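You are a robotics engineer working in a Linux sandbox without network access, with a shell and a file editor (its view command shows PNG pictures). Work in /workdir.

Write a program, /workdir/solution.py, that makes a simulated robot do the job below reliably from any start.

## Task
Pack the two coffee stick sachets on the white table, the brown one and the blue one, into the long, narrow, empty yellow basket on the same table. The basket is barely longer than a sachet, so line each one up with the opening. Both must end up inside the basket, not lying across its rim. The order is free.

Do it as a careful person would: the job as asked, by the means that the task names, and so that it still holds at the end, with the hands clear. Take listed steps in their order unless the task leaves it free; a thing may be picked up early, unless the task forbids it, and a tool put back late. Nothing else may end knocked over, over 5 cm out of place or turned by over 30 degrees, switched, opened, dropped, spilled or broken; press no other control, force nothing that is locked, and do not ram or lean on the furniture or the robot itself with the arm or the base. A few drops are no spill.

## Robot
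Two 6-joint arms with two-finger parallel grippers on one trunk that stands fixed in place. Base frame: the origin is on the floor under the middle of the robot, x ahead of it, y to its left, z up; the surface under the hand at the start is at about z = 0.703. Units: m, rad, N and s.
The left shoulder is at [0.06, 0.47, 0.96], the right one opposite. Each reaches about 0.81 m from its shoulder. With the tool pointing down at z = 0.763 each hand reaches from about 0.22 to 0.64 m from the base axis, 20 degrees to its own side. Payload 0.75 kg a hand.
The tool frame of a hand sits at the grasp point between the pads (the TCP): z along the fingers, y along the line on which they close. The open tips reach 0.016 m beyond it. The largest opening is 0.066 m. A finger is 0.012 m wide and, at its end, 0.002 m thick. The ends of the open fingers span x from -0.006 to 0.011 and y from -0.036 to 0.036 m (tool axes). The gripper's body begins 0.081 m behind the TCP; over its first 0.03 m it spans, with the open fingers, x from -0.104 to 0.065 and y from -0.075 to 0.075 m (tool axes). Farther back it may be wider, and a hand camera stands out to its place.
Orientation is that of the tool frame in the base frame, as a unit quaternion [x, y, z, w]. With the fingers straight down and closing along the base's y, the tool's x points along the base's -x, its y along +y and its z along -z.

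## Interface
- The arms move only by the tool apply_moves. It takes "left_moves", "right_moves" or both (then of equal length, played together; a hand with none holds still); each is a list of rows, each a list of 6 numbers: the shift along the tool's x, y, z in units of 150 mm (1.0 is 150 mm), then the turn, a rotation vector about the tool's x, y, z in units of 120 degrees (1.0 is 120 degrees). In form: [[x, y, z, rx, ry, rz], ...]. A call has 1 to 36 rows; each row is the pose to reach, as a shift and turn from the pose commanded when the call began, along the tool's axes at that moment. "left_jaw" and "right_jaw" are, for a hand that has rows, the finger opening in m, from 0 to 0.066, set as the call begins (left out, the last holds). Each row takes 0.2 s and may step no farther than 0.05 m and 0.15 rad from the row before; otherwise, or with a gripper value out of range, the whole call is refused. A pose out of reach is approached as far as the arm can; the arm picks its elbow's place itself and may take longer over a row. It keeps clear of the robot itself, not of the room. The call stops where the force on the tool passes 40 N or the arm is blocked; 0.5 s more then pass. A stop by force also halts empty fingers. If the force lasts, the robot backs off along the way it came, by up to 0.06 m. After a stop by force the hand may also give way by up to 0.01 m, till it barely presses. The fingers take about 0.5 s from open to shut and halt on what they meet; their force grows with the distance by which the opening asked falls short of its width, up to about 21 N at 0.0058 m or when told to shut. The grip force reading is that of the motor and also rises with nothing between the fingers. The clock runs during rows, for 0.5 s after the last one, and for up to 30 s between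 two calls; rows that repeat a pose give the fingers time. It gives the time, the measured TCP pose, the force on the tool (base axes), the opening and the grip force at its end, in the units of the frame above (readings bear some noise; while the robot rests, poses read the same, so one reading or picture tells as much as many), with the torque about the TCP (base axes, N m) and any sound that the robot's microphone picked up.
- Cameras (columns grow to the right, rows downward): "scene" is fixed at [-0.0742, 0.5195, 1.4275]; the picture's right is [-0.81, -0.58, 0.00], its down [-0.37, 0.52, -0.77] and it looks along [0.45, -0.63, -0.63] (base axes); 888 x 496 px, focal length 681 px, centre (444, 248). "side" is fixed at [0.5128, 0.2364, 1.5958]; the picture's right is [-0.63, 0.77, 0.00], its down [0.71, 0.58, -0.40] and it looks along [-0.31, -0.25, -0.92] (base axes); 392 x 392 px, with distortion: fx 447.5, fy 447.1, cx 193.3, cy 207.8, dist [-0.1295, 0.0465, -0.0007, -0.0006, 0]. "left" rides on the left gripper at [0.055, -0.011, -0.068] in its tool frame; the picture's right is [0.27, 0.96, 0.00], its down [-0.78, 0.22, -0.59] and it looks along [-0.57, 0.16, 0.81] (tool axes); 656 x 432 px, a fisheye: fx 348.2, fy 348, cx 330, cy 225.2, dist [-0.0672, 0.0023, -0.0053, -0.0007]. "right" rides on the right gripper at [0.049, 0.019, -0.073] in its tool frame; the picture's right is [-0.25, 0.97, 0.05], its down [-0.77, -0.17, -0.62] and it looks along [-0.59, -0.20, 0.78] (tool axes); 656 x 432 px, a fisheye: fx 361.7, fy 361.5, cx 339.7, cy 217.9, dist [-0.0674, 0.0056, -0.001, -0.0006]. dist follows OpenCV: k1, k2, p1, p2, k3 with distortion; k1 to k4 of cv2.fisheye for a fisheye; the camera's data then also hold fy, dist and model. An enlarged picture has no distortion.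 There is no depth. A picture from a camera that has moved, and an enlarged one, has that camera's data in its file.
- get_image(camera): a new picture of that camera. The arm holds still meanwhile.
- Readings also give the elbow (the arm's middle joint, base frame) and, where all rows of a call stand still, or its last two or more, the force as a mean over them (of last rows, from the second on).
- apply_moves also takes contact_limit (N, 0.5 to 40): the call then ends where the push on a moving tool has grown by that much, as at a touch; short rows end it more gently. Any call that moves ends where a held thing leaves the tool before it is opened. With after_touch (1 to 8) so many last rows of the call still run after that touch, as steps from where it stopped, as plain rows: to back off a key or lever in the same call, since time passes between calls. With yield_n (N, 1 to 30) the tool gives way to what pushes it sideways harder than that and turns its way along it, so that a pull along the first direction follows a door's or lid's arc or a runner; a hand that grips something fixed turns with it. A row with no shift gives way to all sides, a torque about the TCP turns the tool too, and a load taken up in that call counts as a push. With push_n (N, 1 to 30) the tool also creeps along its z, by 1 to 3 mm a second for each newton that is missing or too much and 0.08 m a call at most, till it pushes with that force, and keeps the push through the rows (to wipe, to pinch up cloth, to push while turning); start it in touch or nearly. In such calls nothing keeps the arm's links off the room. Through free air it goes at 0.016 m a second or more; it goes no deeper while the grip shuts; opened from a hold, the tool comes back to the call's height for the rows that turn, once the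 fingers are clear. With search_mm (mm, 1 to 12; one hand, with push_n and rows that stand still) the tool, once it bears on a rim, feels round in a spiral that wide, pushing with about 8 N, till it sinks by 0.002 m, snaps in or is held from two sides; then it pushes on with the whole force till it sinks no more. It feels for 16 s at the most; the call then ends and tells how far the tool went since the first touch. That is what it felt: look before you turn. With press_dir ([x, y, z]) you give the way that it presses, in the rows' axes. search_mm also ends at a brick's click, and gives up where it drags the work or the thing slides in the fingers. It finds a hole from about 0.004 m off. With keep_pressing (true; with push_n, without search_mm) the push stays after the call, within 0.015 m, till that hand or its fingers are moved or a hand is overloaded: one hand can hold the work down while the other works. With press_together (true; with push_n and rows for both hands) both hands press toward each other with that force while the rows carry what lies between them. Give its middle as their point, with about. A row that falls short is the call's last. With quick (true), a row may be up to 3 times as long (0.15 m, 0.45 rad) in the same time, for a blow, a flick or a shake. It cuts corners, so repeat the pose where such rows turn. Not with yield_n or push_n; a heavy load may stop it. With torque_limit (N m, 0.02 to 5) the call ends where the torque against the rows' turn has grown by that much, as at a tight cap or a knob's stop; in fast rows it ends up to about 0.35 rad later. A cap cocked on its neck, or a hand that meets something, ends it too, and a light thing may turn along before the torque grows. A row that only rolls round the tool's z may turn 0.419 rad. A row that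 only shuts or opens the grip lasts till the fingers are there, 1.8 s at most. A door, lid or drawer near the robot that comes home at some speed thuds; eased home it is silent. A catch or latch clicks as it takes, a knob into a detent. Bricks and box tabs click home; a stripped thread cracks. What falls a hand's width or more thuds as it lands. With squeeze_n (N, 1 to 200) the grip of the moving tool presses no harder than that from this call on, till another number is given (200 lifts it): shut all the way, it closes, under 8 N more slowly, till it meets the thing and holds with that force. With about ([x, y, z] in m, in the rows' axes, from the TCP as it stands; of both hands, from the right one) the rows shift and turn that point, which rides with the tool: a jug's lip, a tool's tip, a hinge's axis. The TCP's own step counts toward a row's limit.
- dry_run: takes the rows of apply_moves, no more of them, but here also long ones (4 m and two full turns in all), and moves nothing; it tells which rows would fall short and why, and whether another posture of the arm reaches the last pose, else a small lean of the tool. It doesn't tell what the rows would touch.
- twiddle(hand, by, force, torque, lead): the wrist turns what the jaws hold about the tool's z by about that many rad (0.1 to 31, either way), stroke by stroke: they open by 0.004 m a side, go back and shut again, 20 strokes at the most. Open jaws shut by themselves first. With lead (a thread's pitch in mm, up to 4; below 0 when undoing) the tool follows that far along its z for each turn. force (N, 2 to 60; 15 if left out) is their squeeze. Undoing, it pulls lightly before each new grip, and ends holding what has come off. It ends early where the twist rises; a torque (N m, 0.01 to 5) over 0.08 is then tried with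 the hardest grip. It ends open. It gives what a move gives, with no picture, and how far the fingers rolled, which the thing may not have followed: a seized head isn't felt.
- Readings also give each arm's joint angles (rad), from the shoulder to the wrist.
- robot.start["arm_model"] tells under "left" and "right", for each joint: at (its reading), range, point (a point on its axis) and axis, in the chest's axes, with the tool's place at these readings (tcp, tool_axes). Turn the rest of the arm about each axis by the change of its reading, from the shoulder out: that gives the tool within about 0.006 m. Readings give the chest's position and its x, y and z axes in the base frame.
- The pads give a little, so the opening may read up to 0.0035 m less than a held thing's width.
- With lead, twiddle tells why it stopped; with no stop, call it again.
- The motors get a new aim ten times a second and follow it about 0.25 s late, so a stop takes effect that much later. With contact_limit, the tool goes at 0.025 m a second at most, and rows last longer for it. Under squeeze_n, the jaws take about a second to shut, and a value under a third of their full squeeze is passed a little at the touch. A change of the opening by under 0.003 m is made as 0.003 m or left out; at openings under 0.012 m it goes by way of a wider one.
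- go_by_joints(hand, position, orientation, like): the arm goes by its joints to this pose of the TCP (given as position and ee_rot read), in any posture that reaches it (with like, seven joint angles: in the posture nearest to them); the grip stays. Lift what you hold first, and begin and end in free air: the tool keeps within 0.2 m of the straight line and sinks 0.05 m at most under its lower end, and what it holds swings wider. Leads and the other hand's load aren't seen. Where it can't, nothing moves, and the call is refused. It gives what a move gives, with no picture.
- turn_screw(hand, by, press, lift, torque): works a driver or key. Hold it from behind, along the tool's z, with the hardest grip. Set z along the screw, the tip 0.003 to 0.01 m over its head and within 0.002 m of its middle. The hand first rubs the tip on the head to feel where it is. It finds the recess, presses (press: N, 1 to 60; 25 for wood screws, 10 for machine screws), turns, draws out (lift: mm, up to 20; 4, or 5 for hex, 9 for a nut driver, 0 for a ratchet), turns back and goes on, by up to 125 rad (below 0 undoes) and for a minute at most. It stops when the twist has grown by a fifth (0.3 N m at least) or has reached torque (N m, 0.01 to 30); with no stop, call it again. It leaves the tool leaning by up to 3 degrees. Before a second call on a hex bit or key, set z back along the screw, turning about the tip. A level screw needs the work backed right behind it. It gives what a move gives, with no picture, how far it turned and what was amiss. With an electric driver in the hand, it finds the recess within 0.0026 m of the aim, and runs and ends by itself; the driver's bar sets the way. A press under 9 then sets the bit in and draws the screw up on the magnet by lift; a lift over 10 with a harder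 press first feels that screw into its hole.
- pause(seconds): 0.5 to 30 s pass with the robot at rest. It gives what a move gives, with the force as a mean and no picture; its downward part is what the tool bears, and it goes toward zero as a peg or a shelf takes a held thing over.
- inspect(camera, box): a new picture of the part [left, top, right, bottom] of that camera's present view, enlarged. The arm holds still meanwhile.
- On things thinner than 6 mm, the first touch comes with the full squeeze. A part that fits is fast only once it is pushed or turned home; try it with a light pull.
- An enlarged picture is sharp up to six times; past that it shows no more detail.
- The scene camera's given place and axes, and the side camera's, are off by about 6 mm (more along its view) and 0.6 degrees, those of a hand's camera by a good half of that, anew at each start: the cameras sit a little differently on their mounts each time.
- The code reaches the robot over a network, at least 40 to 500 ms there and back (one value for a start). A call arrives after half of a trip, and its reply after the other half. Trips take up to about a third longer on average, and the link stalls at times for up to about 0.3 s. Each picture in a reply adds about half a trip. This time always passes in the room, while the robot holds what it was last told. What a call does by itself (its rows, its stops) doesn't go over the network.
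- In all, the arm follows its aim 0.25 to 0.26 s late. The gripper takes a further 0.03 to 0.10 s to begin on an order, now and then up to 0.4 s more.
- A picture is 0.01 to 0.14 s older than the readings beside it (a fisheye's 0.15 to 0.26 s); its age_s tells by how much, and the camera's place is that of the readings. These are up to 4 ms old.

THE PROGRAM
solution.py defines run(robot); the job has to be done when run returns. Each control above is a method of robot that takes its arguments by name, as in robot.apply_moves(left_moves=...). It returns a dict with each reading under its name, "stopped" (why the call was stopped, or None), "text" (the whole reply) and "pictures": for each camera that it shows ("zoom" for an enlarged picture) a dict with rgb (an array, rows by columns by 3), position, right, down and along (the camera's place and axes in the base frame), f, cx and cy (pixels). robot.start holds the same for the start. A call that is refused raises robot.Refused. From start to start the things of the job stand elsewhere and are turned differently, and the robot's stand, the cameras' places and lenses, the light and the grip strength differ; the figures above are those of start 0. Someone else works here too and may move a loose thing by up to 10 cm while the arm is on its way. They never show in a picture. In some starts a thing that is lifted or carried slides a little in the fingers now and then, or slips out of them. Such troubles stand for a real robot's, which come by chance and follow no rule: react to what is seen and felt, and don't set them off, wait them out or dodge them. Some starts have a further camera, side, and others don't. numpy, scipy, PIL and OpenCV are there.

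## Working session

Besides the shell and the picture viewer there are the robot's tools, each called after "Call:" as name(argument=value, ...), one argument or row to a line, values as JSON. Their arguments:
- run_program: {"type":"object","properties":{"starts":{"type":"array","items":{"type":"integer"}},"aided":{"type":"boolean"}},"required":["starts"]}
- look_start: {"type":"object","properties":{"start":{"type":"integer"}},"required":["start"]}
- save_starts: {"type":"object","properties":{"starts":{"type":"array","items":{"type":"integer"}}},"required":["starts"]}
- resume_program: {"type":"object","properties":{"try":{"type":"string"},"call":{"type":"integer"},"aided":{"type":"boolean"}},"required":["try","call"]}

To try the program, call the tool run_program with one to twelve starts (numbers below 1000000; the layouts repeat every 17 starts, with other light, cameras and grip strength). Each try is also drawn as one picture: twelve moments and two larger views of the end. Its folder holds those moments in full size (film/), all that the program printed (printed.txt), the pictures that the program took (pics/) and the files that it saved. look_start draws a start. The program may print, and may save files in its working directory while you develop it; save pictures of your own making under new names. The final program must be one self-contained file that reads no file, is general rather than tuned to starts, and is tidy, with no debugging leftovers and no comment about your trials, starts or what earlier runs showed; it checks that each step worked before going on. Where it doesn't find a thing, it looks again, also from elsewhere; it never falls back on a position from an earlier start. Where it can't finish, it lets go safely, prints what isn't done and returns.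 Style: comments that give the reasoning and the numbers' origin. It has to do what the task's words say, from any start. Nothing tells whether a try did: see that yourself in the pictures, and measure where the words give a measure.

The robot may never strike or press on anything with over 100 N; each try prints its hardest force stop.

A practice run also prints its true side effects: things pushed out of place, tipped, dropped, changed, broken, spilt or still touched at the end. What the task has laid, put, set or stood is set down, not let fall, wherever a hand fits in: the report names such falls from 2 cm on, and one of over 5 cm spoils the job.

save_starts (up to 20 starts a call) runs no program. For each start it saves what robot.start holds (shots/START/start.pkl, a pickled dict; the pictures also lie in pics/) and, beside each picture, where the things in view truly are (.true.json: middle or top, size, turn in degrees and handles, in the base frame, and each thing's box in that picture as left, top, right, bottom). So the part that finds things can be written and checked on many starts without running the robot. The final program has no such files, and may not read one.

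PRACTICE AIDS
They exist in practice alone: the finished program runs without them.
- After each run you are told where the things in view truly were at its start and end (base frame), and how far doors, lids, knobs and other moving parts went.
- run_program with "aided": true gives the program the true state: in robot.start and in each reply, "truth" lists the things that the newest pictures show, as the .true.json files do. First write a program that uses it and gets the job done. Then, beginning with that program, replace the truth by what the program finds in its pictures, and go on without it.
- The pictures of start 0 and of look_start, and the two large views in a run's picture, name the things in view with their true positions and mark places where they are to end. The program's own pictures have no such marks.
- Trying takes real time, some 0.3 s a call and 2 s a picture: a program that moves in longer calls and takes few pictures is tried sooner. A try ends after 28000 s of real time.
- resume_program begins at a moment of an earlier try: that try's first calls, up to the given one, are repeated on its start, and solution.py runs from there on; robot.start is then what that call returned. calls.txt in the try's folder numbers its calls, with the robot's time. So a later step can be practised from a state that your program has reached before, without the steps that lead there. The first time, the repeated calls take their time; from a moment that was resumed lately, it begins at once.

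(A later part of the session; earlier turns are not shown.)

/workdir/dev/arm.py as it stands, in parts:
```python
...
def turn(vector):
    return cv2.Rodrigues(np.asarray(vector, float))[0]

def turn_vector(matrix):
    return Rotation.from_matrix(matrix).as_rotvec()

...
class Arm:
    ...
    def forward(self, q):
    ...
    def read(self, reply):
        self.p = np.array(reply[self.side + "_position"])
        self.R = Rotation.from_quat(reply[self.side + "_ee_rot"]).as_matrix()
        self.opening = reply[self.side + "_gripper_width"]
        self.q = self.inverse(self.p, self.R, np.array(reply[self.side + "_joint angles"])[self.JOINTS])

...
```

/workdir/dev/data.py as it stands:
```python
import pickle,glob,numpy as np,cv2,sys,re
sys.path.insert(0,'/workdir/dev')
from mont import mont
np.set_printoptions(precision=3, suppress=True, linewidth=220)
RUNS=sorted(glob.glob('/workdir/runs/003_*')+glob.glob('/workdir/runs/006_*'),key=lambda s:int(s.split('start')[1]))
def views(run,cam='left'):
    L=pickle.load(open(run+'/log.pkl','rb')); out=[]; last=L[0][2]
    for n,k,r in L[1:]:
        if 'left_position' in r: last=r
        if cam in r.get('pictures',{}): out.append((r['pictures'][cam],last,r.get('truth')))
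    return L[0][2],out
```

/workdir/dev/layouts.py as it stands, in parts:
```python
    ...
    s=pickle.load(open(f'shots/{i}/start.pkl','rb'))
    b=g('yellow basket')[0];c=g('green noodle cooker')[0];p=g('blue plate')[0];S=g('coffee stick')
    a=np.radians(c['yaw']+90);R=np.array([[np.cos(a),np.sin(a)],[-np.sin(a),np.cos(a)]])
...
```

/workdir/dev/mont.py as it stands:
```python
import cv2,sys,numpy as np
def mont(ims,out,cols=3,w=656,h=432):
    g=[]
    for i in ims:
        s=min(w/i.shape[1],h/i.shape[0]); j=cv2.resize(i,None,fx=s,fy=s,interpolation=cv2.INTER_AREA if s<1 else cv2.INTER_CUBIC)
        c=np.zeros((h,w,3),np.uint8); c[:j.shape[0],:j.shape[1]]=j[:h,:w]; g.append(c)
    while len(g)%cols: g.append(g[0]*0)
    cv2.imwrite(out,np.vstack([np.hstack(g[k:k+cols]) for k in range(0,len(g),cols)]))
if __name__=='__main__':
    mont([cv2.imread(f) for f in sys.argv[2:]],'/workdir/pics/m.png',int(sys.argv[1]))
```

View /workdir/pics/m.png

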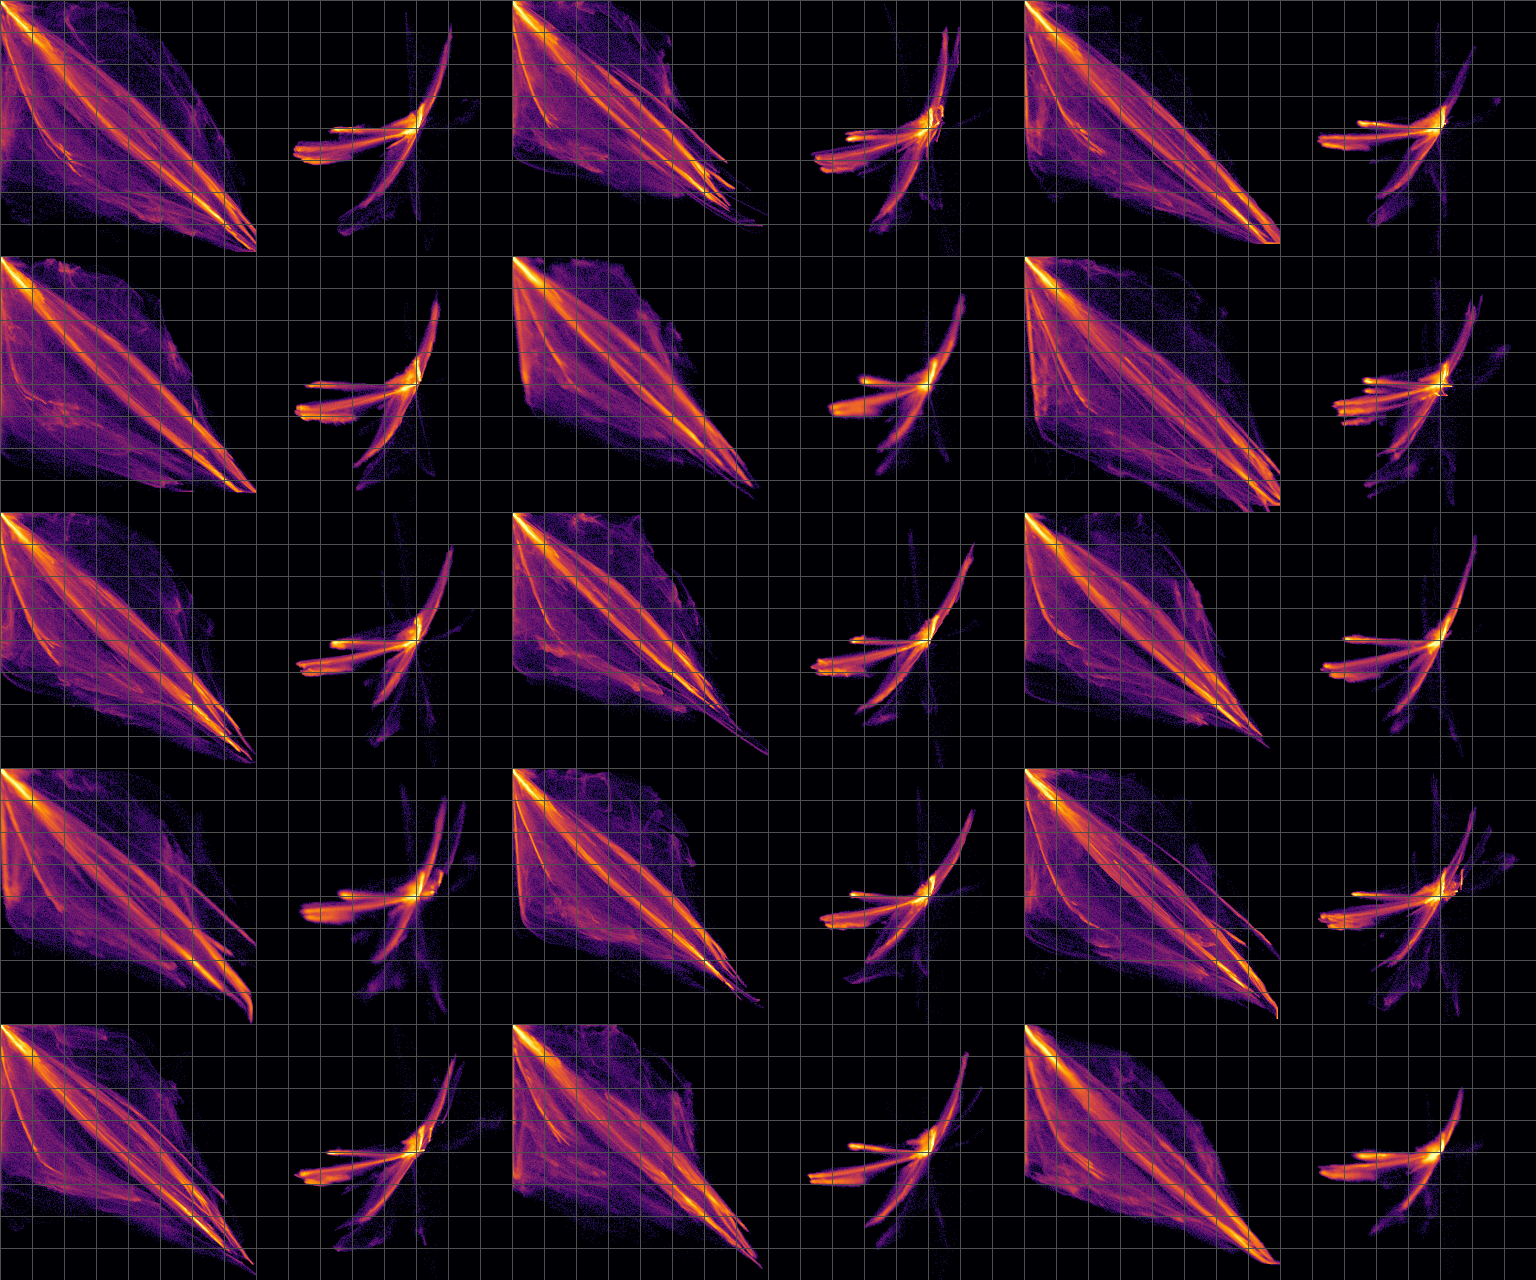

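```bash
cd /workdir && cat > dev/vis.py <<'E'

# ---------------------------------------------------------------- shapes
SACHET = np.array([1.0, 0.184, 0.067])
BASKET = np.array([1.083, 0.626, 0.5])
SHAPE = dict(edge=0.02, corner=0.09, plate=0.22)
# fingertip: near x, far x, their growth, outer y and growth, inner y growth, z
FINGER = np.array([0.004, -0.004, 0.3, -0.3, 0.001, 0.43, 0.09, 0.016])
TIP = 0.016


def unit(vectors):
    return vectors / np.linalg.norm(vectors, axis=-1, keepdims=True)


def ring(count, phase=0.0):
    angles = (np.arange(count) + phase) * 2 * np.pi / count
    return np.stack([np.cos(angles), np.sin(angles), 0 * angles], 1)


def sachet_points():
    ball = np.vstack([ring(8, 0.5) * np.cos(a) + [0, 0, np.sin(a)] for a in np.radians([-67.5, -22.5, 22.5, 67.5])])
    ball /= np.abs(ball).max(0)
    return np.sign(ball) * (SACHET / 2 - SHAPE['edge']) + ball * SHAPE['edge']


def basket_points():
    around = ring(24, 0.5) / np.cos(np.pi / 24)
    foot = np.sign(around) * (BASKET / 2 - SHAPE['corner']) + around * SHAPE['corner']
    return np.vstack([foot, foot + [0, 0, BASKET[2]]])


def finger_points(side, opening, length, g=None):
    g = FINGER if g is None else g
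    return np.array([[x, side * (opening / 2 + y), g[7] - h] for h in (0, length)
                     for x in (g[0] + g[2] * h, g[1] + g[3] * h) for y in (g[4] + g[5] * h, g[6] * h)])


def outline(points):
    """Edges (two index arrays) of the outline of convex points seen from the origin, and their outward normals."""
    middle = unit(unit(points).mean(0))
    across = unit(np.cross(middle, [0.0, 1.0, 0.0]))
    flat = points @ np.stack([across, np.cross(middle, across)], 1) / np.maximum(points @ middle, 1e-4)[:, None]
    first = cv2.convexHull((1000 * flat).astype(np.float32), returnPoints=False)[:, 0]
    second = np.roll(first, -1)
    normals = unit(np.cross(points[first], points[second]))
    return first, second, normals * -np.sign(normals @ middle)[:, None]


def grow(mask, pixels):
    return cv2.dilate(mask.astype(np.uint8), cv2.getStructuringElement(cv2.MORPH_ELLIPSE, (2 * pixels + 1,) * 2)) > 0


def blobs(mask, least):
    count, labels, stats, _ = cv2.connectedComponentsWithStats(mask.astype(np.uint8))
    return [labels == k for k in 1 + np.argsort(-stats[1:, 4]) if stats[k, 4] >= least]


def table_white(rgb):
    pixels = cv2.blur(rgb, (3, 3))[::3, ::3].reshape(-1, 3) + 1.0
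    pixels = pixels[(pixels.min(1) > 0.6 * np.percentile(pixels.min(1), 97)) & (pixels.max(1) < 253)]
    cool = np.log(pixels[:, 2] / pixels[:, 0])
    counts, bins = np.histogram(cool, 70, (-0.35, 0.35))
    counts = ndimage.gaussian_filter1d(counts.astype(float), 1.0)
    peak = np.flatnonzero((counts == ndimage.maximum_filter1d(counts, 7)) & (counts >= 0.4 * counts.max()))[0]
    white = np.median(pixels[np.argsort(np.abs(cool - bins[peak] - 0.005))[:500]], axis=0)
    return white / white.mean()


class View:
    def __init__(self, picture, q, opening, white):
        self.q, self.opening = q, opening
        self.centre = np.array([picture["cx"], picture["cy"]])
        self.focal = np.array([picture["f"], picture.get("fy", picture["f"])])
        self.angles = np.linspace(0, 1.5, 600)
        self.radii = self.angles * np.polyval(np.r_[1, picture["dist"]][::-1], self.angles ** 2)
        self.image = cv2.GaussianBlur(picture["rgb"].astype(np.float32), (0, 0), 0.8) / white.astype(np.float32)
        red, green, blue = cv2.split(self.image)
        self.light = (red + green + blue) / 3
        r, b = (red - green) / (3 * self.light + 60), (blue - green) / (3 * self.light + 60)
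        self.masks = {
            "brown": (r > 0.035) & (b > -1.3 * r) & (b < 0.1 * r),
            "blue": (b - r > 0.15) & (r < -0.06),
            "basket": (b < -0.05) & (r > -0.07 * b) & (r < -0.6 * b),
            "plate": (b - r > 0.022) & (self.light > 0.3 * np.percentile(self.light, 95)),
        }
        self.vivid = {"brown": r > 0.07, "blue": b - r > 0.2, "basket": b < -0.15}
        self.grey = np.hypot(r, b) < 0.05
        self.signals = {"brown": red - green, "blue": blue - red, "basket": green - blue, "plate": blue - red,
                        "finger": -self.light}
        rows, columns = np.indices(red.shape)
        self.blind = grow(np.hypot(columns - self.centre[0], rows - self.centre[1]) > 0.97 * self.focal[0], 1)
        self.blind[:4] = self.blind[-4:] = self.blind[:, :4] = self.blind[:, -4:] = True
        self.sightings = []

    def rays(self, pixels):
        flat = (pixels - self.centre) / self.focal
        radius = np.linalg.norm(flat, axis=1) + 1e-12
        angle = np.interp(radius, self.radii, self.angles)
        return np.column_stack([flat * (np.sin(angle) / radius)[:, None], np.cos(angle)])

    def pixels(self, points):
        aside = np.linalg.norm(points[:, :2], axis=1) + 1e-12
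        radius = np.interp(np.arctan2(aside, points[:, 2]), self.angles, self.radii)
        return points[:, :2] * (radius / aside)[:, None] * self.focal + self.centre

    def cover(self, points):
        first, second, _ = outline(points)
        border = np.vstack([np.linspace(a, b, 8) for a, b in zip(points[first], points[second])])
        mask = np.zeros(self.light.shape, np.uint8)
        return cv2.fillPoly(mask, [np.round(self.pixels(border) * 16).astype(np.int32)], 1, shift=4) > 0

    def edges(self, mask, kind, hidden, convex=True):
        contours = cv2.findContours(mask.astype(np.uint8), cv2.RETR_EXTERNAL, cv2.CHAIN_APPROX_NONE)[0]
        spots = np.vstack(contours)[:, 0]
        if convex:
            rays = self.rays(spots)
            spots = spots[(rays @ outline(rays)[2].T).max(1) * self.focal[0] > -4]
        spots = spots[~hidden[spots[:, 1], spots[:, 0]]][::3]
        soft = cv2.GaussianBlur(mask.astype(np.float32), (0, 0), 2.0)
        out = -np.stack([cv2.Sobel(soft, -1, *d)[spots[:, 1], spots[:, 0]] for d in ((1, 0), (0, 1))], 1)
        out = unit(out + 1e-9)
        steps = np.arange(-3.5, 3.6, 0.5)
        line = spots[:, None] + steps[:, None] * out[:, None]
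        fall = -np.diff(ndimage.map_coordinates(self.signals[kind], [line[..., 1], line[..., 0]], order=1, mode="nearest"))
        sharp = fall.max(1) > (1.2 if kind == "plate" else 2.0)
        fall, spots, out = fall[sharp], spots[sharp], out[sharp]
        weight = np.maximum(fall - 0.5 * fall.max(1, keepdims=True), 0)
        spots = spots + out * (weight @ (steps[1:] - 0.25) / weight.sum(1))[:, None]
        rays = self.rays(spots)
        return rays, unit(self.rays(spots + out) - rays)


class Thing:
    def __init__(self, kind, slots, shape, in_hand=False):
        self.kind, self.slots, self.shape, self.in_hand = kind, slots, shape, in_hand


def sachet_axes(values):
    return Rotation.from_euler("ZYX", values[3:6]).as_matrix()


def sachet_shape(values):
    return values[:3] + values[6] * SACHET_POINTS @ sachet_axes(values).T


def basket_shape(values):
    x, y, yaw, table, length = values
    return [x, y, table] + length * BASKET_POINTS @ turn([0, 0, yaw]).T


def plate_shape(values):
    x, y, radius, table = values
    return [x, y, table + SHAPE['plate'] * radius] + radius * ring(90)


SACHET_POINTS, BASKET_POINTS = sachet_points(), basket_points()


class Model:
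    WOBBLE = np.array([0.001] * 3 + [0.008] * 3)

    def __init__(self, arm, picture):
        self.arm = arm
        self.values, self.expected, self.spread = np.zeros(0), np.zeros(0), np.zeros(0)
        self.mount_place = arm.R.T @ (picture["position"] - arm.p)
        self.mount_axes = turn(turn_vector(arm.R.T @ np.stack([picture[k] for k in ("right", "down", "along")], 1)))
        self.mount = self.unknowns(np.zeros(6), [0.004] * 3 + [0.006] * 3)
        self.offsets = self.unknowns(np.zeros(9), [0.01, 0.015, 0.015, 0.04, 0.04, 0.04, 0.03, 0.03, 0.03])
        self.table = self.unknowns([0.70], [0.02])
        self.length = self.unknowns([0.12], [0.01])
        self.radius = self.unknowns([0.088], [0.01])
        self.views, self.things = [], {}

    def unknowns(self, expected, spread):
        slots = len(self.values) + np.arange(len(expected))
        self.values, self.expected = np.r_[self.values, expected], np.r_[self.expected, expected]
        self.spread = np.r_[self.spread, spread]
        return slots

    def hand(self, q, offsets, wobble):
        p, R, _ = self.arm.forward(q + offsets[:6])
        return p + wobble[:3], turn(wobble[3:]) @ R @ turn(offsets[6:])

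    def camera(self, view, values=None, in_hand=False):
        values = self.values[view.slots] if values is None else values
        place, axes = self.mount_place + values[:3], turn(values[3:6]) @ self.mount_axes
        if in_hand:
            return place, axes
        p, R = self.hand(view.q, values[6:15], values[15:])
        return p + R @ place, R @ axes

    def seen_from(self, view, thing):
        place, axes = self.camera(view, in_hand=thing.in_hand)
        return (thing.shape(self.values[thing.slots]) - place) @ axes

    def on_level(self, view, mask, height):
        place, axes = self.camera(view)
        rays = view.rays(np.argwhere(mask)[:, ::-1]) @ axes.T
        return (place + rays * ((height - place[2]) / np.minimum(rays[:, 2], -0.05))[:, None])[:, :2]

    def misses(self, view, thing, rays, out):
        points = self.seen_from(view, thing)
        first, second, normals = outline(points)
        beyond = rays @ normals.T
        edge = np.argmax(beyond - 10 * np.maximum(0.6 - out @ normals.T, 0), axis=1)
        a, b = (np.linalg.norm(np.cross(points[k[edge]], rays), axis=1) for k in (first, second))
        blend = np.zeros((len(rays), len(points)))
        rows = np.arange(len(rays))
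        blend[rows, first[edge]], blend[rows, second[edge]] = b / (a + b), a / (a + b)
        return beyond[rows, edge] * view.focal[0], normals[edge], blend

    def linearise(self, view, tolerance):
        values, terms = self.values[view.slots], []
        cameras = {held: [self.camera(view, values + nudge, held) for nudge in 1e-5 * np.eye(len(values))] for held in (False, True)}
        for thing, rays, out in view.sightings:
            miss, normals, blend = self.misses(view, thing, rays, out)
            own = self.values[thing.slots]
            place, axes = self.camera(view, in_hand=thing.in_hand)
            spots = blend @ thing.shape(own)
            now = (spots - place) @ axes
            nudged = [(spots - p) @ R for p, R in cameras[thing.in_hand]]
            nudged += [(blend @ thing.shape(own + nudge) - place) @ axes for nudge in 1e-5 * np.eye(len(own))]
            slopes = -np.einsum("kij,ij->ik", np.array(nudged) - now, normals / np.linalg.norm(now, axis=1)[:, None])
            slopes *= view.focal[0] / 1e-5
            weight = 1 / (1 + (miss / tolerance) ** 2) ** 2 / 2.0 ** 2
            mean = weight @ slopes / (weight.sum() + 1 / 0.5 ** 2)
            weighted = (slopes - mean).T * weight
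            slots = np.r_[view.slots, thing.slots]
            terms.append((slots, weighted @ slopes, weighted @ miss, self.values[slots]))
        view.terms = terms

    def solve(self):
        for tolerance in (40, 25, 15, 10, 6, 4, 3, 2.5, 2.5):
            self.linearise(self.views[-1], tolerance)
            for view in self.views[-5:-1]:
                self.linearise(view, min(tolerance, 6))
            matrix = np.diag(self.spread ** -2.0)
            pull = (self.values - self.expected) / self.spread ** 2
            for view in self.views:
                for slots, block, slope, at in view.terms:
                    matrix[np.ix_(slots, slots)] += block
                    pull[slots] += slope + block @ (self.values[slots] - at)
            self.values -= np.linalg.solve(matrix, pull)
        self.matrix = matrix

    def finger(self, side, opening, length):
        return Thing("finger", np.zeros(0, int), lambda _: finger_points(side, opening, length), True)

    def sight_fingers(self, view):
        dark = view.grey & (view.light < 0.4 * np.percentile(view.light, 95))
        dark = cv2.morphologyEx(dark.astype(np.uint8), cv2.MORPH_OPEN, np.ones((3, 3))) > 0
        for side in (-1, 1):
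            near = grow(view.cover(self.seen_from(view, self.finger(side, view.opening, 0.015))), 30)
            parts = blobs(dark & near, 200)
            if parts:
                rays, out = view.edges(parts[0], "finger", grow(~near, 4))
                view.sightings.append((self.finger(side, view.opening, 0.05), rays, out))

    def place_thing(self, view, kind, mask):
        table, length = self.values[self.table][0], self.values[self.length][0]
        spots = self.on_level(view, mask, table + (0.04 if kind == "basket" else 0.02))
        (x, y), (a, b), angle = cv2.minAreaRect(spots.astype(np.float32))
        yaw = (np.radians(angle) + (a > b) * np.pi / 2) % np.pi - np.pi / 2
        if kind == "plate":
            return Thing(kind, np.r_[self.unknowns([x, y], [0.05] * 2), self.radius, self.table], plate_shape)
        if kind == "basket":
            return Thing(kind, np.r_[self.unknowns([x, y, yaw], [0.05, 0.05, 0.5]), self.table, self.length], basket_shape)
        slots = self.unknowns([x, y, table + 0.018, yaw, 0, 0], [0.03, 0.03, 0.015, 0.5, 0.1, 0.15])
        return Thing(kind, np.r_[slots, self.length], sachet_shape)

    def regions(self, view):
        table = self.values[self.table][0]
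        fingers = np.any([view.cover(self.seen_from(view, self.finger(side, view.opening, 0.08))) for side in (-1, 1)], 0)
        view.hidden = grow(fingers, 7) | view.blind
        found = {}
        for kind, least in (("basket", 1500), ("plate", 3000), ("brown", 25), ("blue", 25)):
            mask = view.masks[kind] & ~fingers
            if kind == "plate":
                mask |= view.masks["brown"]
            if least > 100:
                mask = cv2.morphologyEx(mask.astype(np.uint8), cv2.MORPH_OPEN, np.ones((3, 3))) > 0
            parts = []
            for part in blobs(mask, least):
                x, y = np.median(self.on_level(view, part, table + 0.02), axis=0)
                if 0.24 < x < 0.62 and -0.15 < y < 0.38 and (kind == "plate" or view.vivid[kind][part].mean() > 0.15):
                    parts.append(part)
            if parts and least > 100:
                found[kind] = parts[0]
            elif parts:
                middles = [np.median(self.on_level(view, part, table + 0.02), axis=0) for part in parts]
                home = self.values[self.things["plate"].slots][:2] if "plate" not in found else np.median(self.on_level(view, found["plate"], table + 0.02), axis=0)
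                parts = [part for part, at in zip(parts, middles) if np.linalg.norm(at - home) < 0.1]
                if parts:
                    found[kind] = np.any(parts, 0)
        return found

    def add(self, view, fingers=False, renew=()):
        view.slots = np.r_[self.mount, self.offsets, self.unknowns(np.zeros(6), self.WOBBLE)]
        self.views.append(view)
        if fingers:
            self.sight_fingers(view)
            self.solve()
        view.found = found = self.regions(view)
        upper = max(("brown", "blue"), key=lambda k: found[k].sum() if k in found else 0)
        for kind, mask in found.items():
            hidden = view.hidden
            if kind in ("brown", "blue") and kind != upper:
                hidden = hidden | grow(found[upper], 4)
            if kind == "plate" and "basket" in found:
                hidden = hidden | grow(found["basket"], 5)
            rays, out = view.edges(mask, kind, hidden)
            if len(rays) < 15:
                continue
            if kind not in self.things or kind in renew:
                self.things[kind] = self.place_thing(view, kind, mask)
            view.sightings.append((self.things[kind], rays, out))
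        self.solve()
E
cat > dev/off.py <<'E'
from data import *
import types
G=types.ModuleType('G'); exec(open('/workdir/dev/arm.py').read()+open('/workdir/dev/vis.py').read(),G.__dict__)
class Fake:
    def __init__(s,st): s.start=st
def draw(m,v,k=1):
    im=cv2.resize(np.clip(v.image,0,255).astype(np.uint8)[...,::-1],None,fx=k,fy=k,interpolation=cv2.INTER_CUBIC)
    for th,rays,out in v.sightings:
        P=m.seen_from(v,th); a,b,_=G.outline(P)
        B=np.vstack([np.linspace(x,y,8) for x,y in zip(P[a],P[b])])
        cv2.polylines(im,[np.round(((v.pixels(B)+.5)*k-.5)*16).astype(np.int32)],True,(255,0,255),1,cv2.LINE_AA,4)
        miss=m.misses(v,th,rays,out)[0]
        for p,e in zip(v.pixels(rays),miss): cv2.circle(im,tuple(np.round((p+.5)*k-.5).astype(int).tolist()),1,(0,255,0) if abs(e)<1.5 else (0,0,255),-1)
    return im
def tr(T,n): return [t for t in T if t['name']==n]
def build(run,order=(3,4,0,1,2,5,6,7),cls=None):
    st,V=views(run); arm=G.Arm(Fake(st),'left'); m=(cls or G.Model)(arm,st['pictures']['left']); m.st=st
    if hasattr(m,'setup'): m.setup()
    w=G.table_white(V[0][0]['rgb']); T0=None
    for i in order:
        p,rd,T=V[i]; arm.read(rd); v=G.View(p,arm.q,arm.opening,w); v.T=T; ren=[]
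        mv=lambda n:T0 and tr(T,n) and tr(T0,n) and np.abs(np.subtract(tr(T,n)[0]['centre'],tr(T0,n)[0]['centre'])).max()>0.003
        if mv('yellow basket'): ren+=['basket']
        if mv('blue plate'): ren+=['plate','brown','blue']
        m.add(v,fingers=i in(3,4),renew=ren); T0=T
    return m
E
cat > dev/t2.py <<'E'
from off import *
import time
class M(G.Model):
    def setup(s): s.fs=s.unknowns(G.FINGER,[.003,.003,.2,.2,.001,.1,.05,.0001])
    def finger(s,side,opening,length): return G.Thing('finger',s.fs,lambda g:G.finger_points(side,opening,length,g),True)
F=[]
for run in RUNS:
    m=build(run,(3,4),M); F.append(np.r_[m.values[m.fs]*[1e3,1e3,1,1,1e3,1,1,1e3],m.values[m.mount]*1e3]); print(run[-7:],F[-1].round(2))
print(np.median(F,0),np.mean(F,0))
t=time.time(); m=build(RUNS[0],cls=M); print(time.time()-t)
mont([draw(m,v) for v in m.views[:3]+m.views[5:]],'/workdir/pics/m.png',3)
E
cd dev && python3 t2.py
```

```text
_start0 [ 5.61 -4.23  0.19 -0.38  1.51  0.44  0.1  16.   -2.15 -4.38  4.03  1.79 -0.47  0.53]
_start6 [ 5.6  -4.31  0.2  -0.36  1.45  0.44  0.1  16.   -1.83 -0.79 -2.22 -0.22 -0.98  1.49]
start11 [ 4.59 -5.32  0.2  -0.35  1.45  0.44  0.09 16.    1.29  1.18 -4.06 -5.11 -0.31  1.83]
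start19 [ 6.27 -3.69  0.19 -0.36  1.61  0.47  0.1  16.   -5.05 -0.52  7.32  2.04  0.46  1.04]
start20 [ 4.74 -5.18  0.2  -0.36  1.47  0.43  0.1  16.    0.89 -0.53 -4.45 -1.74 -1.35  2.02]
start21 [ 5.82 -4.1   0.19 -0.37  1.59  0.45  0.1  16.   -3.68  0.87 -2.76 -4.04 -0.35  1.02]
start22 [ 5.28 -4.5   0.19 -0.39  1.64  0.46  0.11 16.   -1.74 -3.36  0.39  0.56  0.07  0.55]
start24 [ 5.58 -4.48  0.21 -0.33  1.46  0.43  0.09 16.   -2.28  2.94  2.83  1.18  0.15 -2.88]
start25 [ 5.98 -4.01  0.21 -0.34  1.46  0.45  0.1  16.   -3.58 -2.03 -0.01  2.72 -1.13 -3.35]
start26 [ 5.8  -4.01  0.2  -0.36  1.46  0.45  0.1  16.   -3.8  -0.75 -1.37  0.47 -0.13  0.4 ]
start29 [ 5.75 -4.2   0.19 -0.36  1.43  0.44  0.1  16.   -3.15 -4.56  2.67  1.41  0.33  1.01]
start30 [ 6.74 -3.17  0.2  -0.39  1.63  0.45  0.12 16.   -5.59  0.48  3.33  0.61 -1.8  -0.18]
start31 [ 5.85 -4.28  0.2  -0.4   1.41  0.44  0.12 16.   -3.17 -2.67  1.86  1.94 -0.17 -2.33]
start32 [ 4.81 -5.07  0.2  -0.42  1.59  0.45  0.13 16.    1.05  0.49 -1.63  0.26 -1.41  0.25]
start33 [ 5.95 -3.91  0.18 -0.37  1.69  0.47  0.11 16.   -3.38 -4.67  0.1   0.22 -1.09  0.91]
[ 5.754 -4.225  0.199 -0.361  1.465  0.446  0.1   16.    -3.147 -0.748  0.095  0.559 -0.345  0.549] [ 5.624 -4.297  0.197 -0.368  1.523  0.447  0.103 16.    -2.411 -1.219  0.402  0.139 -0.545  0.153]
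2.0764548778533936
```

View /workdir/pics/m.png

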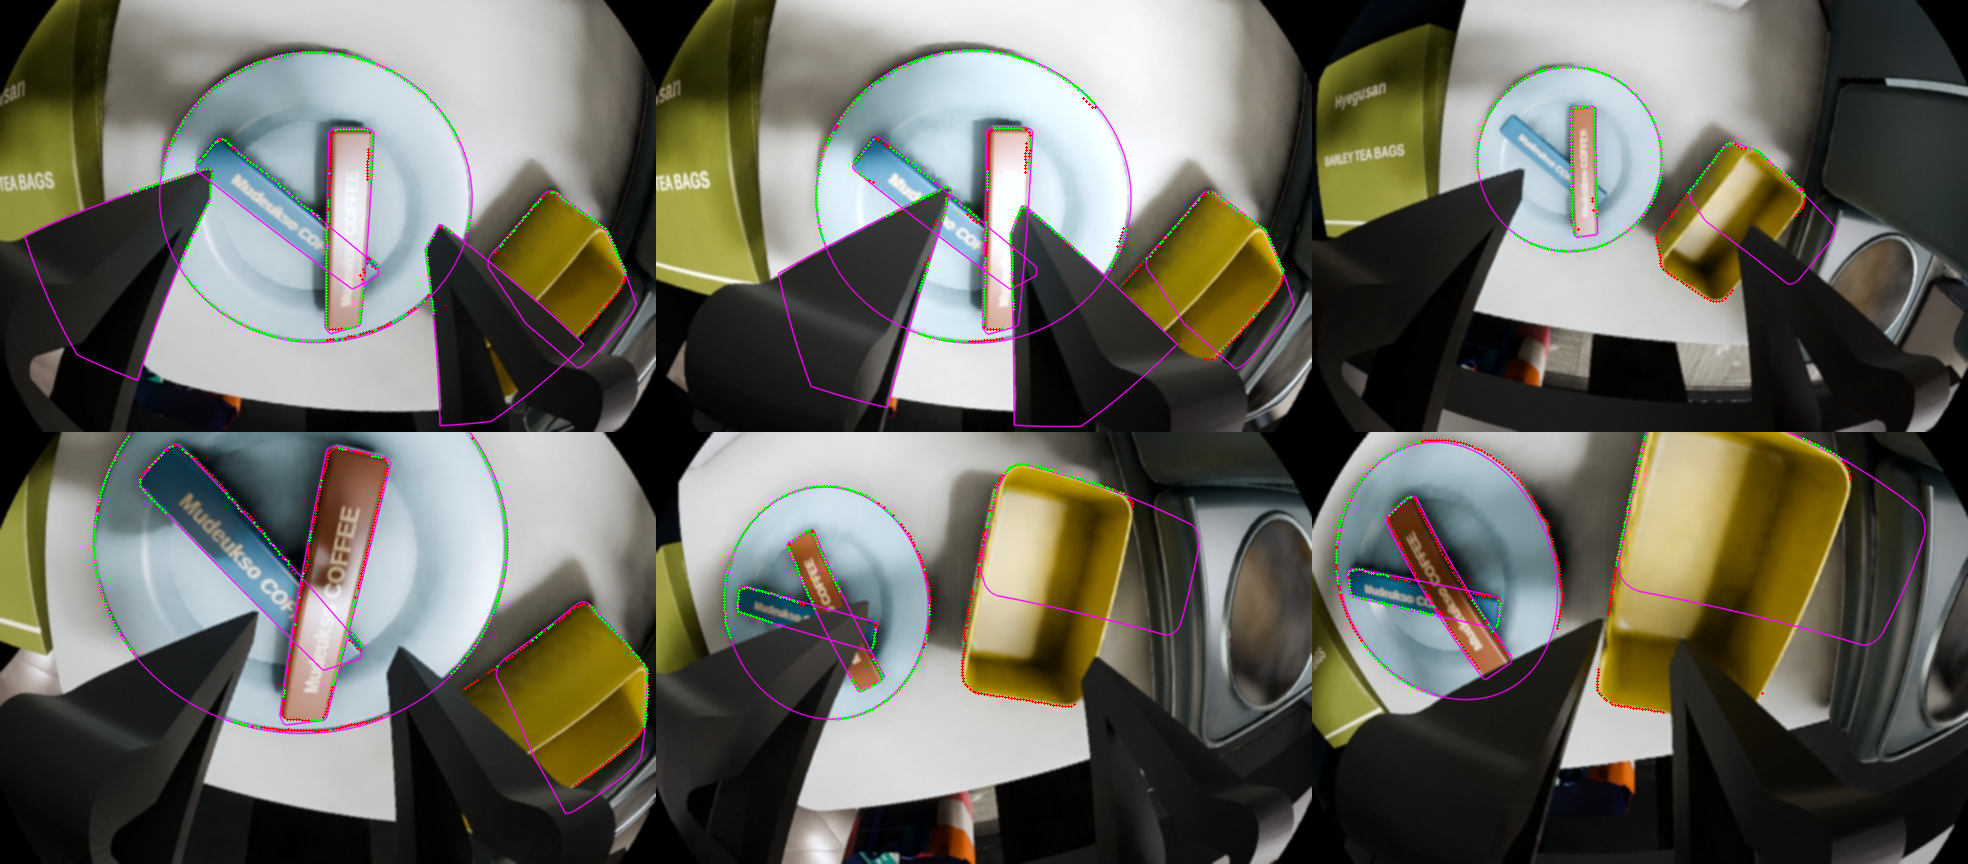

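```bash
cd /workdir/dev && python3 - <<'E'
s=open('vis.py').read()
s=s.replace("FINGER = np.array([0.004, -0.004, 0.3, -0.3, 0.001, 0.43, 0.09, 0.016])","FINGER = np.array([0.0082, -0.0017, 0.2, -0.37, 0.0015, 0.447, 0.10, 0.016])")
s=s.replace('''    def regions(self, view):''','''    def fit_alone(self, view, thing, mask, hidden, rays, out):
        free = thing.slots[{"plate": [0, 1], "basket": [0, 1, 2]}.get(thing.kind, [0, 1, 3])]
        guess, results = self.values[free], []
        for quarter in range(1 if thing.kind == "plate" else 4):
            self.values[free] = guess + [0, 0, quarter * np.pi / 4][:len(free)]
            for tolerance in (60, 40, 30, 20, 15, 10):
                miss, slopes = self.slopes(view, thing, rays, out, [])
                slopes = slopes[:, np.isin(thing.slots, free)]
                weighted = slopes.T / (1 + (miss / tolerance) ** 2) ** 2
                self.values[free] -= np.linalg.solve(weighted @ slopes + np.diag(400 / self.spread[free] ** 2), weighted @ miss)
            cover = view.cover(self.seen_from(view, thing))
            results.append(((mask & ~cover).sum() + 0.5 * (cover & ~mask & ~hidden).sum(), self.values[free]))
        self.values[free] = self.expected[free] = min(results, key=lambda result: result[0])[1]

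    def regions(self, view):''')
a=s.index("    def linearise"); b=s.index("    def solve")
s=s[:a]+'''    def slopes(self, view, thing, rays, out, cameras):
        miss, normals, blend = self.misses(view, thing, rays, out)
        own = self.values[thing.slots]
        place, axes = self.camera(view, in_hand=thing.in_hand)
        spots = blend @ thing.shape(own)
        now = (spots - place) @ axes
        nudged = [(spots - p) @ R for p, R in cameras]
        nudged += [(blend @ thing.shape(own + nudge) - place) @ axes for nudge in 1e-5 * np.eye(len(own))]
        slopes = -np.einsum("kij,ij->ik", np.array(nudged) - now, normals / np.linalg.norm(now, axis=1)[:, None])
        return miss, slopes * view.focal[0] / 1e-5

    def linearise(self, view, tolerance):
        values, view.terms = self.values[view.slots], []
        cameras = {held: [self.camera(view, values + nudge, held) for nudge in 1e-5 * np.eye(len(values))] for held in (False, True)}
        for thing, rays, out in view.sightings:
            miss, slopes = self.slopes(view, thing, rays, out, cameras[thing.in_hand])
            weight = 1 / (1 + (miss / tolerance) ** 2) ** 2 / 2.0 ** 2
            mean = weight @ slopes / (weight.sum() + 1 / 0.5 ** 2)
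            weighted = (slopes - mean).T * weight
            slots = np.r_[view.slots, thing.slots]
            view.terms.append((slots, weighted @ slopes, weighted @ miss, self.values[slots]))

'''+s[b:]
s=s.replace('''                self.things[kind] = self.place_thing(view, kind, mask)
''','''                self.things[kind] = self.place_thing(view, kind, mask)
                self.fit_alone(view, self.things[kind], mask, hidden, rays, out)
''')
open('vis.py','w').write(s)
E
cat > t3.py <<'E'
from off import *
from multiprocessing import Pool
class M(G.Model):
    WOBBLE=np.array([0.002]*3+[0.015]*3)
    def setup(s): s.sh=s.unknowns([0.184,0.067,0.02,1.083,0.626,0.5,0.09,0.22,1.0],[.01,.01,.005,.02,.02,.02,.03,.04,.03])
    def place_thing(s,view,kind,mask):
        t=G.Model.place_thing(s,view,kind,mask); f=t.shape
        def shape(v):
            g=v[-9:]; G.SACHET[1:]=g[:2]; G.BASKET[:]=g[3:6]; G.SHAPE.update(edge=g[2],corner=g[6],plate=g[7])
            if kind=='basket':
                G.BASKET_POINTS=G.basket_points(); G.BASKET_POINTS[:24]*=g[8]
            elif kind!='plate': G.SACHET_POINTS=G.sachet_points()
            return f(v[:-9])
        t.shape=shape; t.slots=np.r_[t.slots,s.sh]; return t
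def one(run):
    m=build(run,cls=M if len(sys.argv)>1 else None); V=m.values; T=m.views[-2].T+m.views[-3].T+m.st['truth']
    b=(tr(m.views[-1].T,'yellow basket')+tr(T,'yellow basket'))[0]; p=tr(T,'blue plate')[0]; S=tr(T,'coffee stick')[:2]
    off=np.r_[V[m.things['plate'].slots][:2]-p['centre'][:2],V[m.table][0]-p['foot_top_z'][0]]
    f=lambda a,s='%4.1f':' '.join(s%x for x in np.atleast_1d(a))
    o=run[-2:]+' off '+f(off*1e3)+' sc%% %4.1f %4.1f'%(100*(V[m.length][0]*1.083/b['size'][0]-1),100*(V[m.radius][0]*2/p['size'][0]-1))
    B=V[m.things['basket'].slots]; o+=' b '+f((B[:2]-b['centre'][:2]-off[:2])*1e3)+' %4.1f'%((np.degrees(B[2])-b['yaw']+90)%180-90)
    for k in ('brown','blue'):
        s=V[m.things[k].slots]; t=min(S,key=lambda t:np.linalg.norm(s[:3]-off-t['centre']))
        o+=' |'+f((s[:3]-off-t['centre'])*1e3)+' %2.0f %2.0f/%d'%((np.degrees(s[3])-t['yaw'])%180-90,np.degrees(np.arccos(G.sachet_axes(s)[2,2])),t['tilt'])
    W=np.array([V[v.slots[15:]] for v in m.views]); o+=' wob '+f(W.std(0)*1e3,'%.1f')+' offs '+f(V[m.offsets]*1e3,'%.0f')
    return o,(V[m.sh] if hasattr(m,'sh') else 0),[draw(m,v) for v in m.views]
with Pool(2) as P: R=P.map(one,RUNS)
for r in R: print(r[0])
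if len(sys.argv)>1: print(np.median([r[1] for r in R],0),np.std([r[1] for r in R],0))
pickle.dump([r[2] for r in R],open('/tmp/ims.pkl','wb'))
E
export OMP_NUM_THREADS=1 OPENBLAS_NUM_THREADS=1; time python3 t3.py 1
```

```text
t0 off -1.5 -1.0  3.5 sc% -1.8  0.0 b  0.6  0.0  0.2 |-0.6  0.2 -2.6  1 10/10 |-0.3  0.1 -3.6 -1  6/5 wob 0.3 0.3 0.5 2.3 1.7 2.2 offs -0 -2 1 6 4 -43 -7 -6 24
t6 off  1.3 -0.2 11.6 sc% -1.8  0.4 b -17.9  0.6 -10.8 |-1.0  0.8 -3.8 -2  7/12 |-0.2  0.6 -2.8 -1  6/0 wob 1.0 1.2 1.6 7.9 7.9 5.6 offs 1 -18 -2 -10 12 -7 -11 -10 4
11 off  6.1 -1.3  7.1 sc% -2.2 -0.8 b  0.5  0.4 -0.7 | 0.6 -1.0  1.8  3  6/6 |-0.5  0.2 -6.6 -1  0/6 wob 0.6 0.4 0.4 1.5 3.3 2.4 offs 1 -5 -3 5 -29 -8 -11 -7 5
19 off  5.3  4.9  6.9 sc% -2.9 -1.3 b  0.9  0.8  0.5 | 0.7 -0.5 -4.5 -0  4/6 | 0.1 -0.5 -4.7 -0  6/6 wob 0.5 0.4 0.5 2.6 3.8 2.2 offs 2 -0 -0 -20 -18 38 -12 6 -21
20 off -5.5 -10.3  8.3 sc% -2.0 -1.0 b -1.0  0.2  0.3 |-0.8 -0.3 -4.4 -1  7/6 |-1.1 -0.4 -4.2 -0  6/4 wob 0.4 0.4 0.4 3.1 4.7 3.7 offs -3 -5 -0 61 2 -19 -13 -12 11
21 off  8.7  4.7  7.0 sc% -1.7 -0.4 b  4.5  2.2  1.4 |-0.4 -0.1 -4.8  1  5/5 |-1.1  0.0 -5.4  1  2/5 wob 0.6 0.6 0.8 3.3 4.7 2.4 offs 0 -2 -5 -42 -16 -9 -11 -4 5
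22 off  8.0  2.6  6.0 sc% -1.9 -0.6 b  1.7  0.2  0.2 | 0.2 -0.1 -4.9 -1 18/20 | 0.2  0.3 -4.2  0  2/7 wob 0.6 0.3 0.6 2.3 2.0 1.2 offs 2 -2 -2 -21 -31 8 -9 -1 -4
24 off  2.3  3.9  1.1 sc% -2.5 -1.0 b  0.2  0.1 -0.2 |-0.1 -0.1 -3.4  1  6/7 |-0.5 -0.1 -3.7  1  5/7 wob 0.5 0.4 0.8 1.3 3.2 1.7 offs 1 3 4 -14 -12 -6 -10 3 3
25 off -4.1 -6.4  1.1 sc% -2.2 -0.9 b -3.4 -0.0 -0.8 | 1.0 -0.5 -3.7 -1  8/6 |-0.4 -0.0 -5.0 -2  5/6 wob 0.3 0.3 0.3 3.5 2.2 1.4 offs -1 6 0 42 -7 21 -6 3 -12
26 off  9.0  8.2  4.4 sc% -1.9 -0.0 b  2.2  0.8  0.9 | 0.2 -0.1 -2.4  1 12/6 |-0.5 -0.3 -3.7  1  6/3 wob 0.3 0.5 0.6 3.2 3.2 1.8 offs -0 -5 2 -44 -30 2 -4 4 -1
29 off  4.6  7.4  0.6 sc% -0.5  0.3 b  2.6 -0.6  0.9 | 0.3  0.7 -3.8  1 20/24 |-0.0  1.2 -7.1  1 26/6 wob 0.7 1.3 1.1 5.8 1.6 3.0 offs 3 8 -4 -46 -11 -19 -1 11 10
30 off -5.3 -4.3  6.8 sc% -0.9  0.0 b -0.4 -0.4 -0.4 | 0.8  0.1 -2.9 -0  9/6 | 0.9  3.4 -7.5 -3 36/6 wob 0.6 0.2 0.6 1.5 3.1 2.6 offs -1 -9 -2 23 23 -12 -7 -15 7
31 off  7.4  1.5  6.2 sc% -1.8 -0.2 b -0.2 -0.5 -0.5 |-0.6 -0.2 -3.5 -1  7/5 |-0.6  0.1 -4.5 -1  5/5 wob 0.2 0.9 0.2 5.1 0.7 1.5 offs 1 -4 -1 -15 -27 12 -10 5 -6
32 off -36.4 20.1  9.2 sc% -2.1 -0.5 b 27.1 -28.7 -1.1 |-7.3  2.1 -2.8 -21 10/13 |-3.4  1.1 -6.3 -21  3/0 wob 0.3 0.6 0.8 3.3 3.3 4.2 offs -2 -15 -2 54 31 -11 -15 -10 6
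33 off  4.8  4.4  0.0 sc% -1.6  0.4 b  3.5  1.7  1.0 | 0.8 -0.9 -0.5  1  4/6 |15.0 36.3 -32.3 -32 66/6 wob 0.3 1.6 0.5 8.7 3.3 4.8 offs 1 3 2 -23 -23 -20 -4 3 11
[0.174 0.058 0.029 1.099 0.633 0.479 0.103 0.142 0.992] [0.002 0.006 0.002 0.011 0.005 0.011 0.05  0.009 0.02 ]
real	0m24.808s
user	0m45.664s
sys	0m0.483s
```

```bash
cd /workdir/dev && cat > t4.py <<'E'
from off import *
m=build(RUNS[3]); V=m.views
a=draw(m,V[5],2); raw=cv2.resize(np.clip(V[5].image,0,255).astype(np.uint8)[...,::-1],None,fx=2,fy=2,interpolation=cv2.INTER_CUBIC)
b=draw(m,V[6],2)
cv2.imwrite('/workdir/pics/m.png',np.hstack([a[:760,250:1050],b[:760,100:1100]]))
E
python3 t4.py; python3 t3.py | cut -c1-130
```

```text
t0 off -0.2  0.6  0.6 sc% -1.9 -1.1 b -0.3 -0.8 -0.1 |-1.0 -0.1  2.0  1 26/10 | 1.0 -3.3  5.6 -2 104/5 wob 0.2 0.4 0.5 1.8 3.0 1.5
t6 off  0.8  0.2  0.4 sc% -1.8 -0.6 b -2.0  0.5  1.1 |-0.9  0.5  3.1 -0 27/12 |-1.2  0.6  4.3  1 32/0 wob 0.3 0.4 0.6 2.6 3.0 3.2 
11 off  8.1  1.2 -2.8 sc% -1.5 -0.9 b  0.1 -1.4 -0.5 | 0.3 -0.6  1.9  0  3/6 |-0.2 -0.3  1.1  0  5/6 wob 0.3 0.3 0.4 1.7 2.1 1.3 o
19 off  4.9  9.0 -4.4 sc% -1.5 -1.8 b  3.5  0.4  1.6 | 0.7 -1.0  0.9  1  3/6 |-1.6 -0.5  2.2  1 19/6 wob 0.2 0.5 0.4 4.0 2.5 1.6 o
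20 off -5.2 -7.5 -0.8 sc% -2.2 -2.0 b -2.8 -0.6  2.0 |-1.4 -1.0  2.3 -0 29/6 |-1.0 -0.8  1.6 -0  6/4 wob 0.4 0.7 0.4 3.8 4.8 2.5 o
21 off  8.5  7.1 -6.8 sc% -1.7 -0.6 b  3.4  2.4  1.6 | 0.3 -0.7  2.9  2  1/5 |-0.7 -0.8  2.1  1  4/5 wob 0.4 1.0 0.6 3.0 3.4 4.7 o
22 off  9.1  6.3 -1.5 sc% -1.8 -1.3 b  3.0 -1.0  0.7 |-0.0 -0.5  1.5 -0 33/20 |-0.5 -0.5  0.3  1 24/7 wob 0.2 0.4 0.3 2.6 2.2 1.6 
24 off  4.4  7.5 -5.9 sc% -3.1 -2.0 b  0.1 -0.6 -0.4 |-0.5 -0.3  0.7  1  9/7 |-0.5 -0.8  2.2  1  0/7 wob 0.5 0.3 0.5 3.3 2.7 1.9 o
25 off -5.6 -2.0 -5.3 sc% -3.4 -2.6 b -0.9 -0.4  0.2 | 0.4 -1.3  2.3 -1 32/6 |-0.4 -0.4 -1.7 -1 18/6 wob 0.4 0.7 0.3 4.9 1.2 1.5 o
26 off  7.9 12.2 -4.3 sc% -1.9 -1.1 b  3.1  0.7  0.9 |-0.4 -0.7  3.7  1 35/6 |-1.1 -1.0  1.7  1 15/3 wob 0.6 0.4 0.6 4.5 2.9 2.7 o
29 off  5.0 10.6 -9.7 sc% -0.7 -0.7 b  3.5 -1.1  1.6 | 0.0  0.2  1.2  2 34/24 |-0.7  0.3 -2.4  2 35/6 wob 0.6 1.3 0.9 3.4 1.9 3.3 
30 off -6.4 -1.5  2.2 sc% -1.9 -1.4 b  0.7 -0.3  0.3 | 0.4 -0.5  1.2  1 30/6 | 0.1  0.4  1.5 -2  4/6 wob 0.4 0.3 0.5 2.8 3.0 1.8 o
31 off  6.8  4.5 -1.5 sc% -1.9 -1.4 b  1.5 -1.1 -0.2 |-1.1 -0.8  2.0 -0 30/5 |-1.5 -0.4  0.9 -0 16/5 wob 0.4 0.8 0.2 4.0 3.4 2.9 o
32 off -36.9 22.2  4.4 sc% -0.7 -1.3 b 26.2 -28.2 -0.3 |-15.9  7.7 -8.6 -20  9/13 |-4.5 -0.6  0.1 -21  3/0 wob 0.4 0.3 0.6 2.2 4.0
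33 off  2.7  4.1 -7.9 sc% -1.7  1.2 b  2.7  2.3  1.4 | 1.6  0.5  0.8  2  5/6 |12.3 40.4 -39.7 -34 65/6 wob 0.3 1.0 0.3 5.4 3.2 3.7
```

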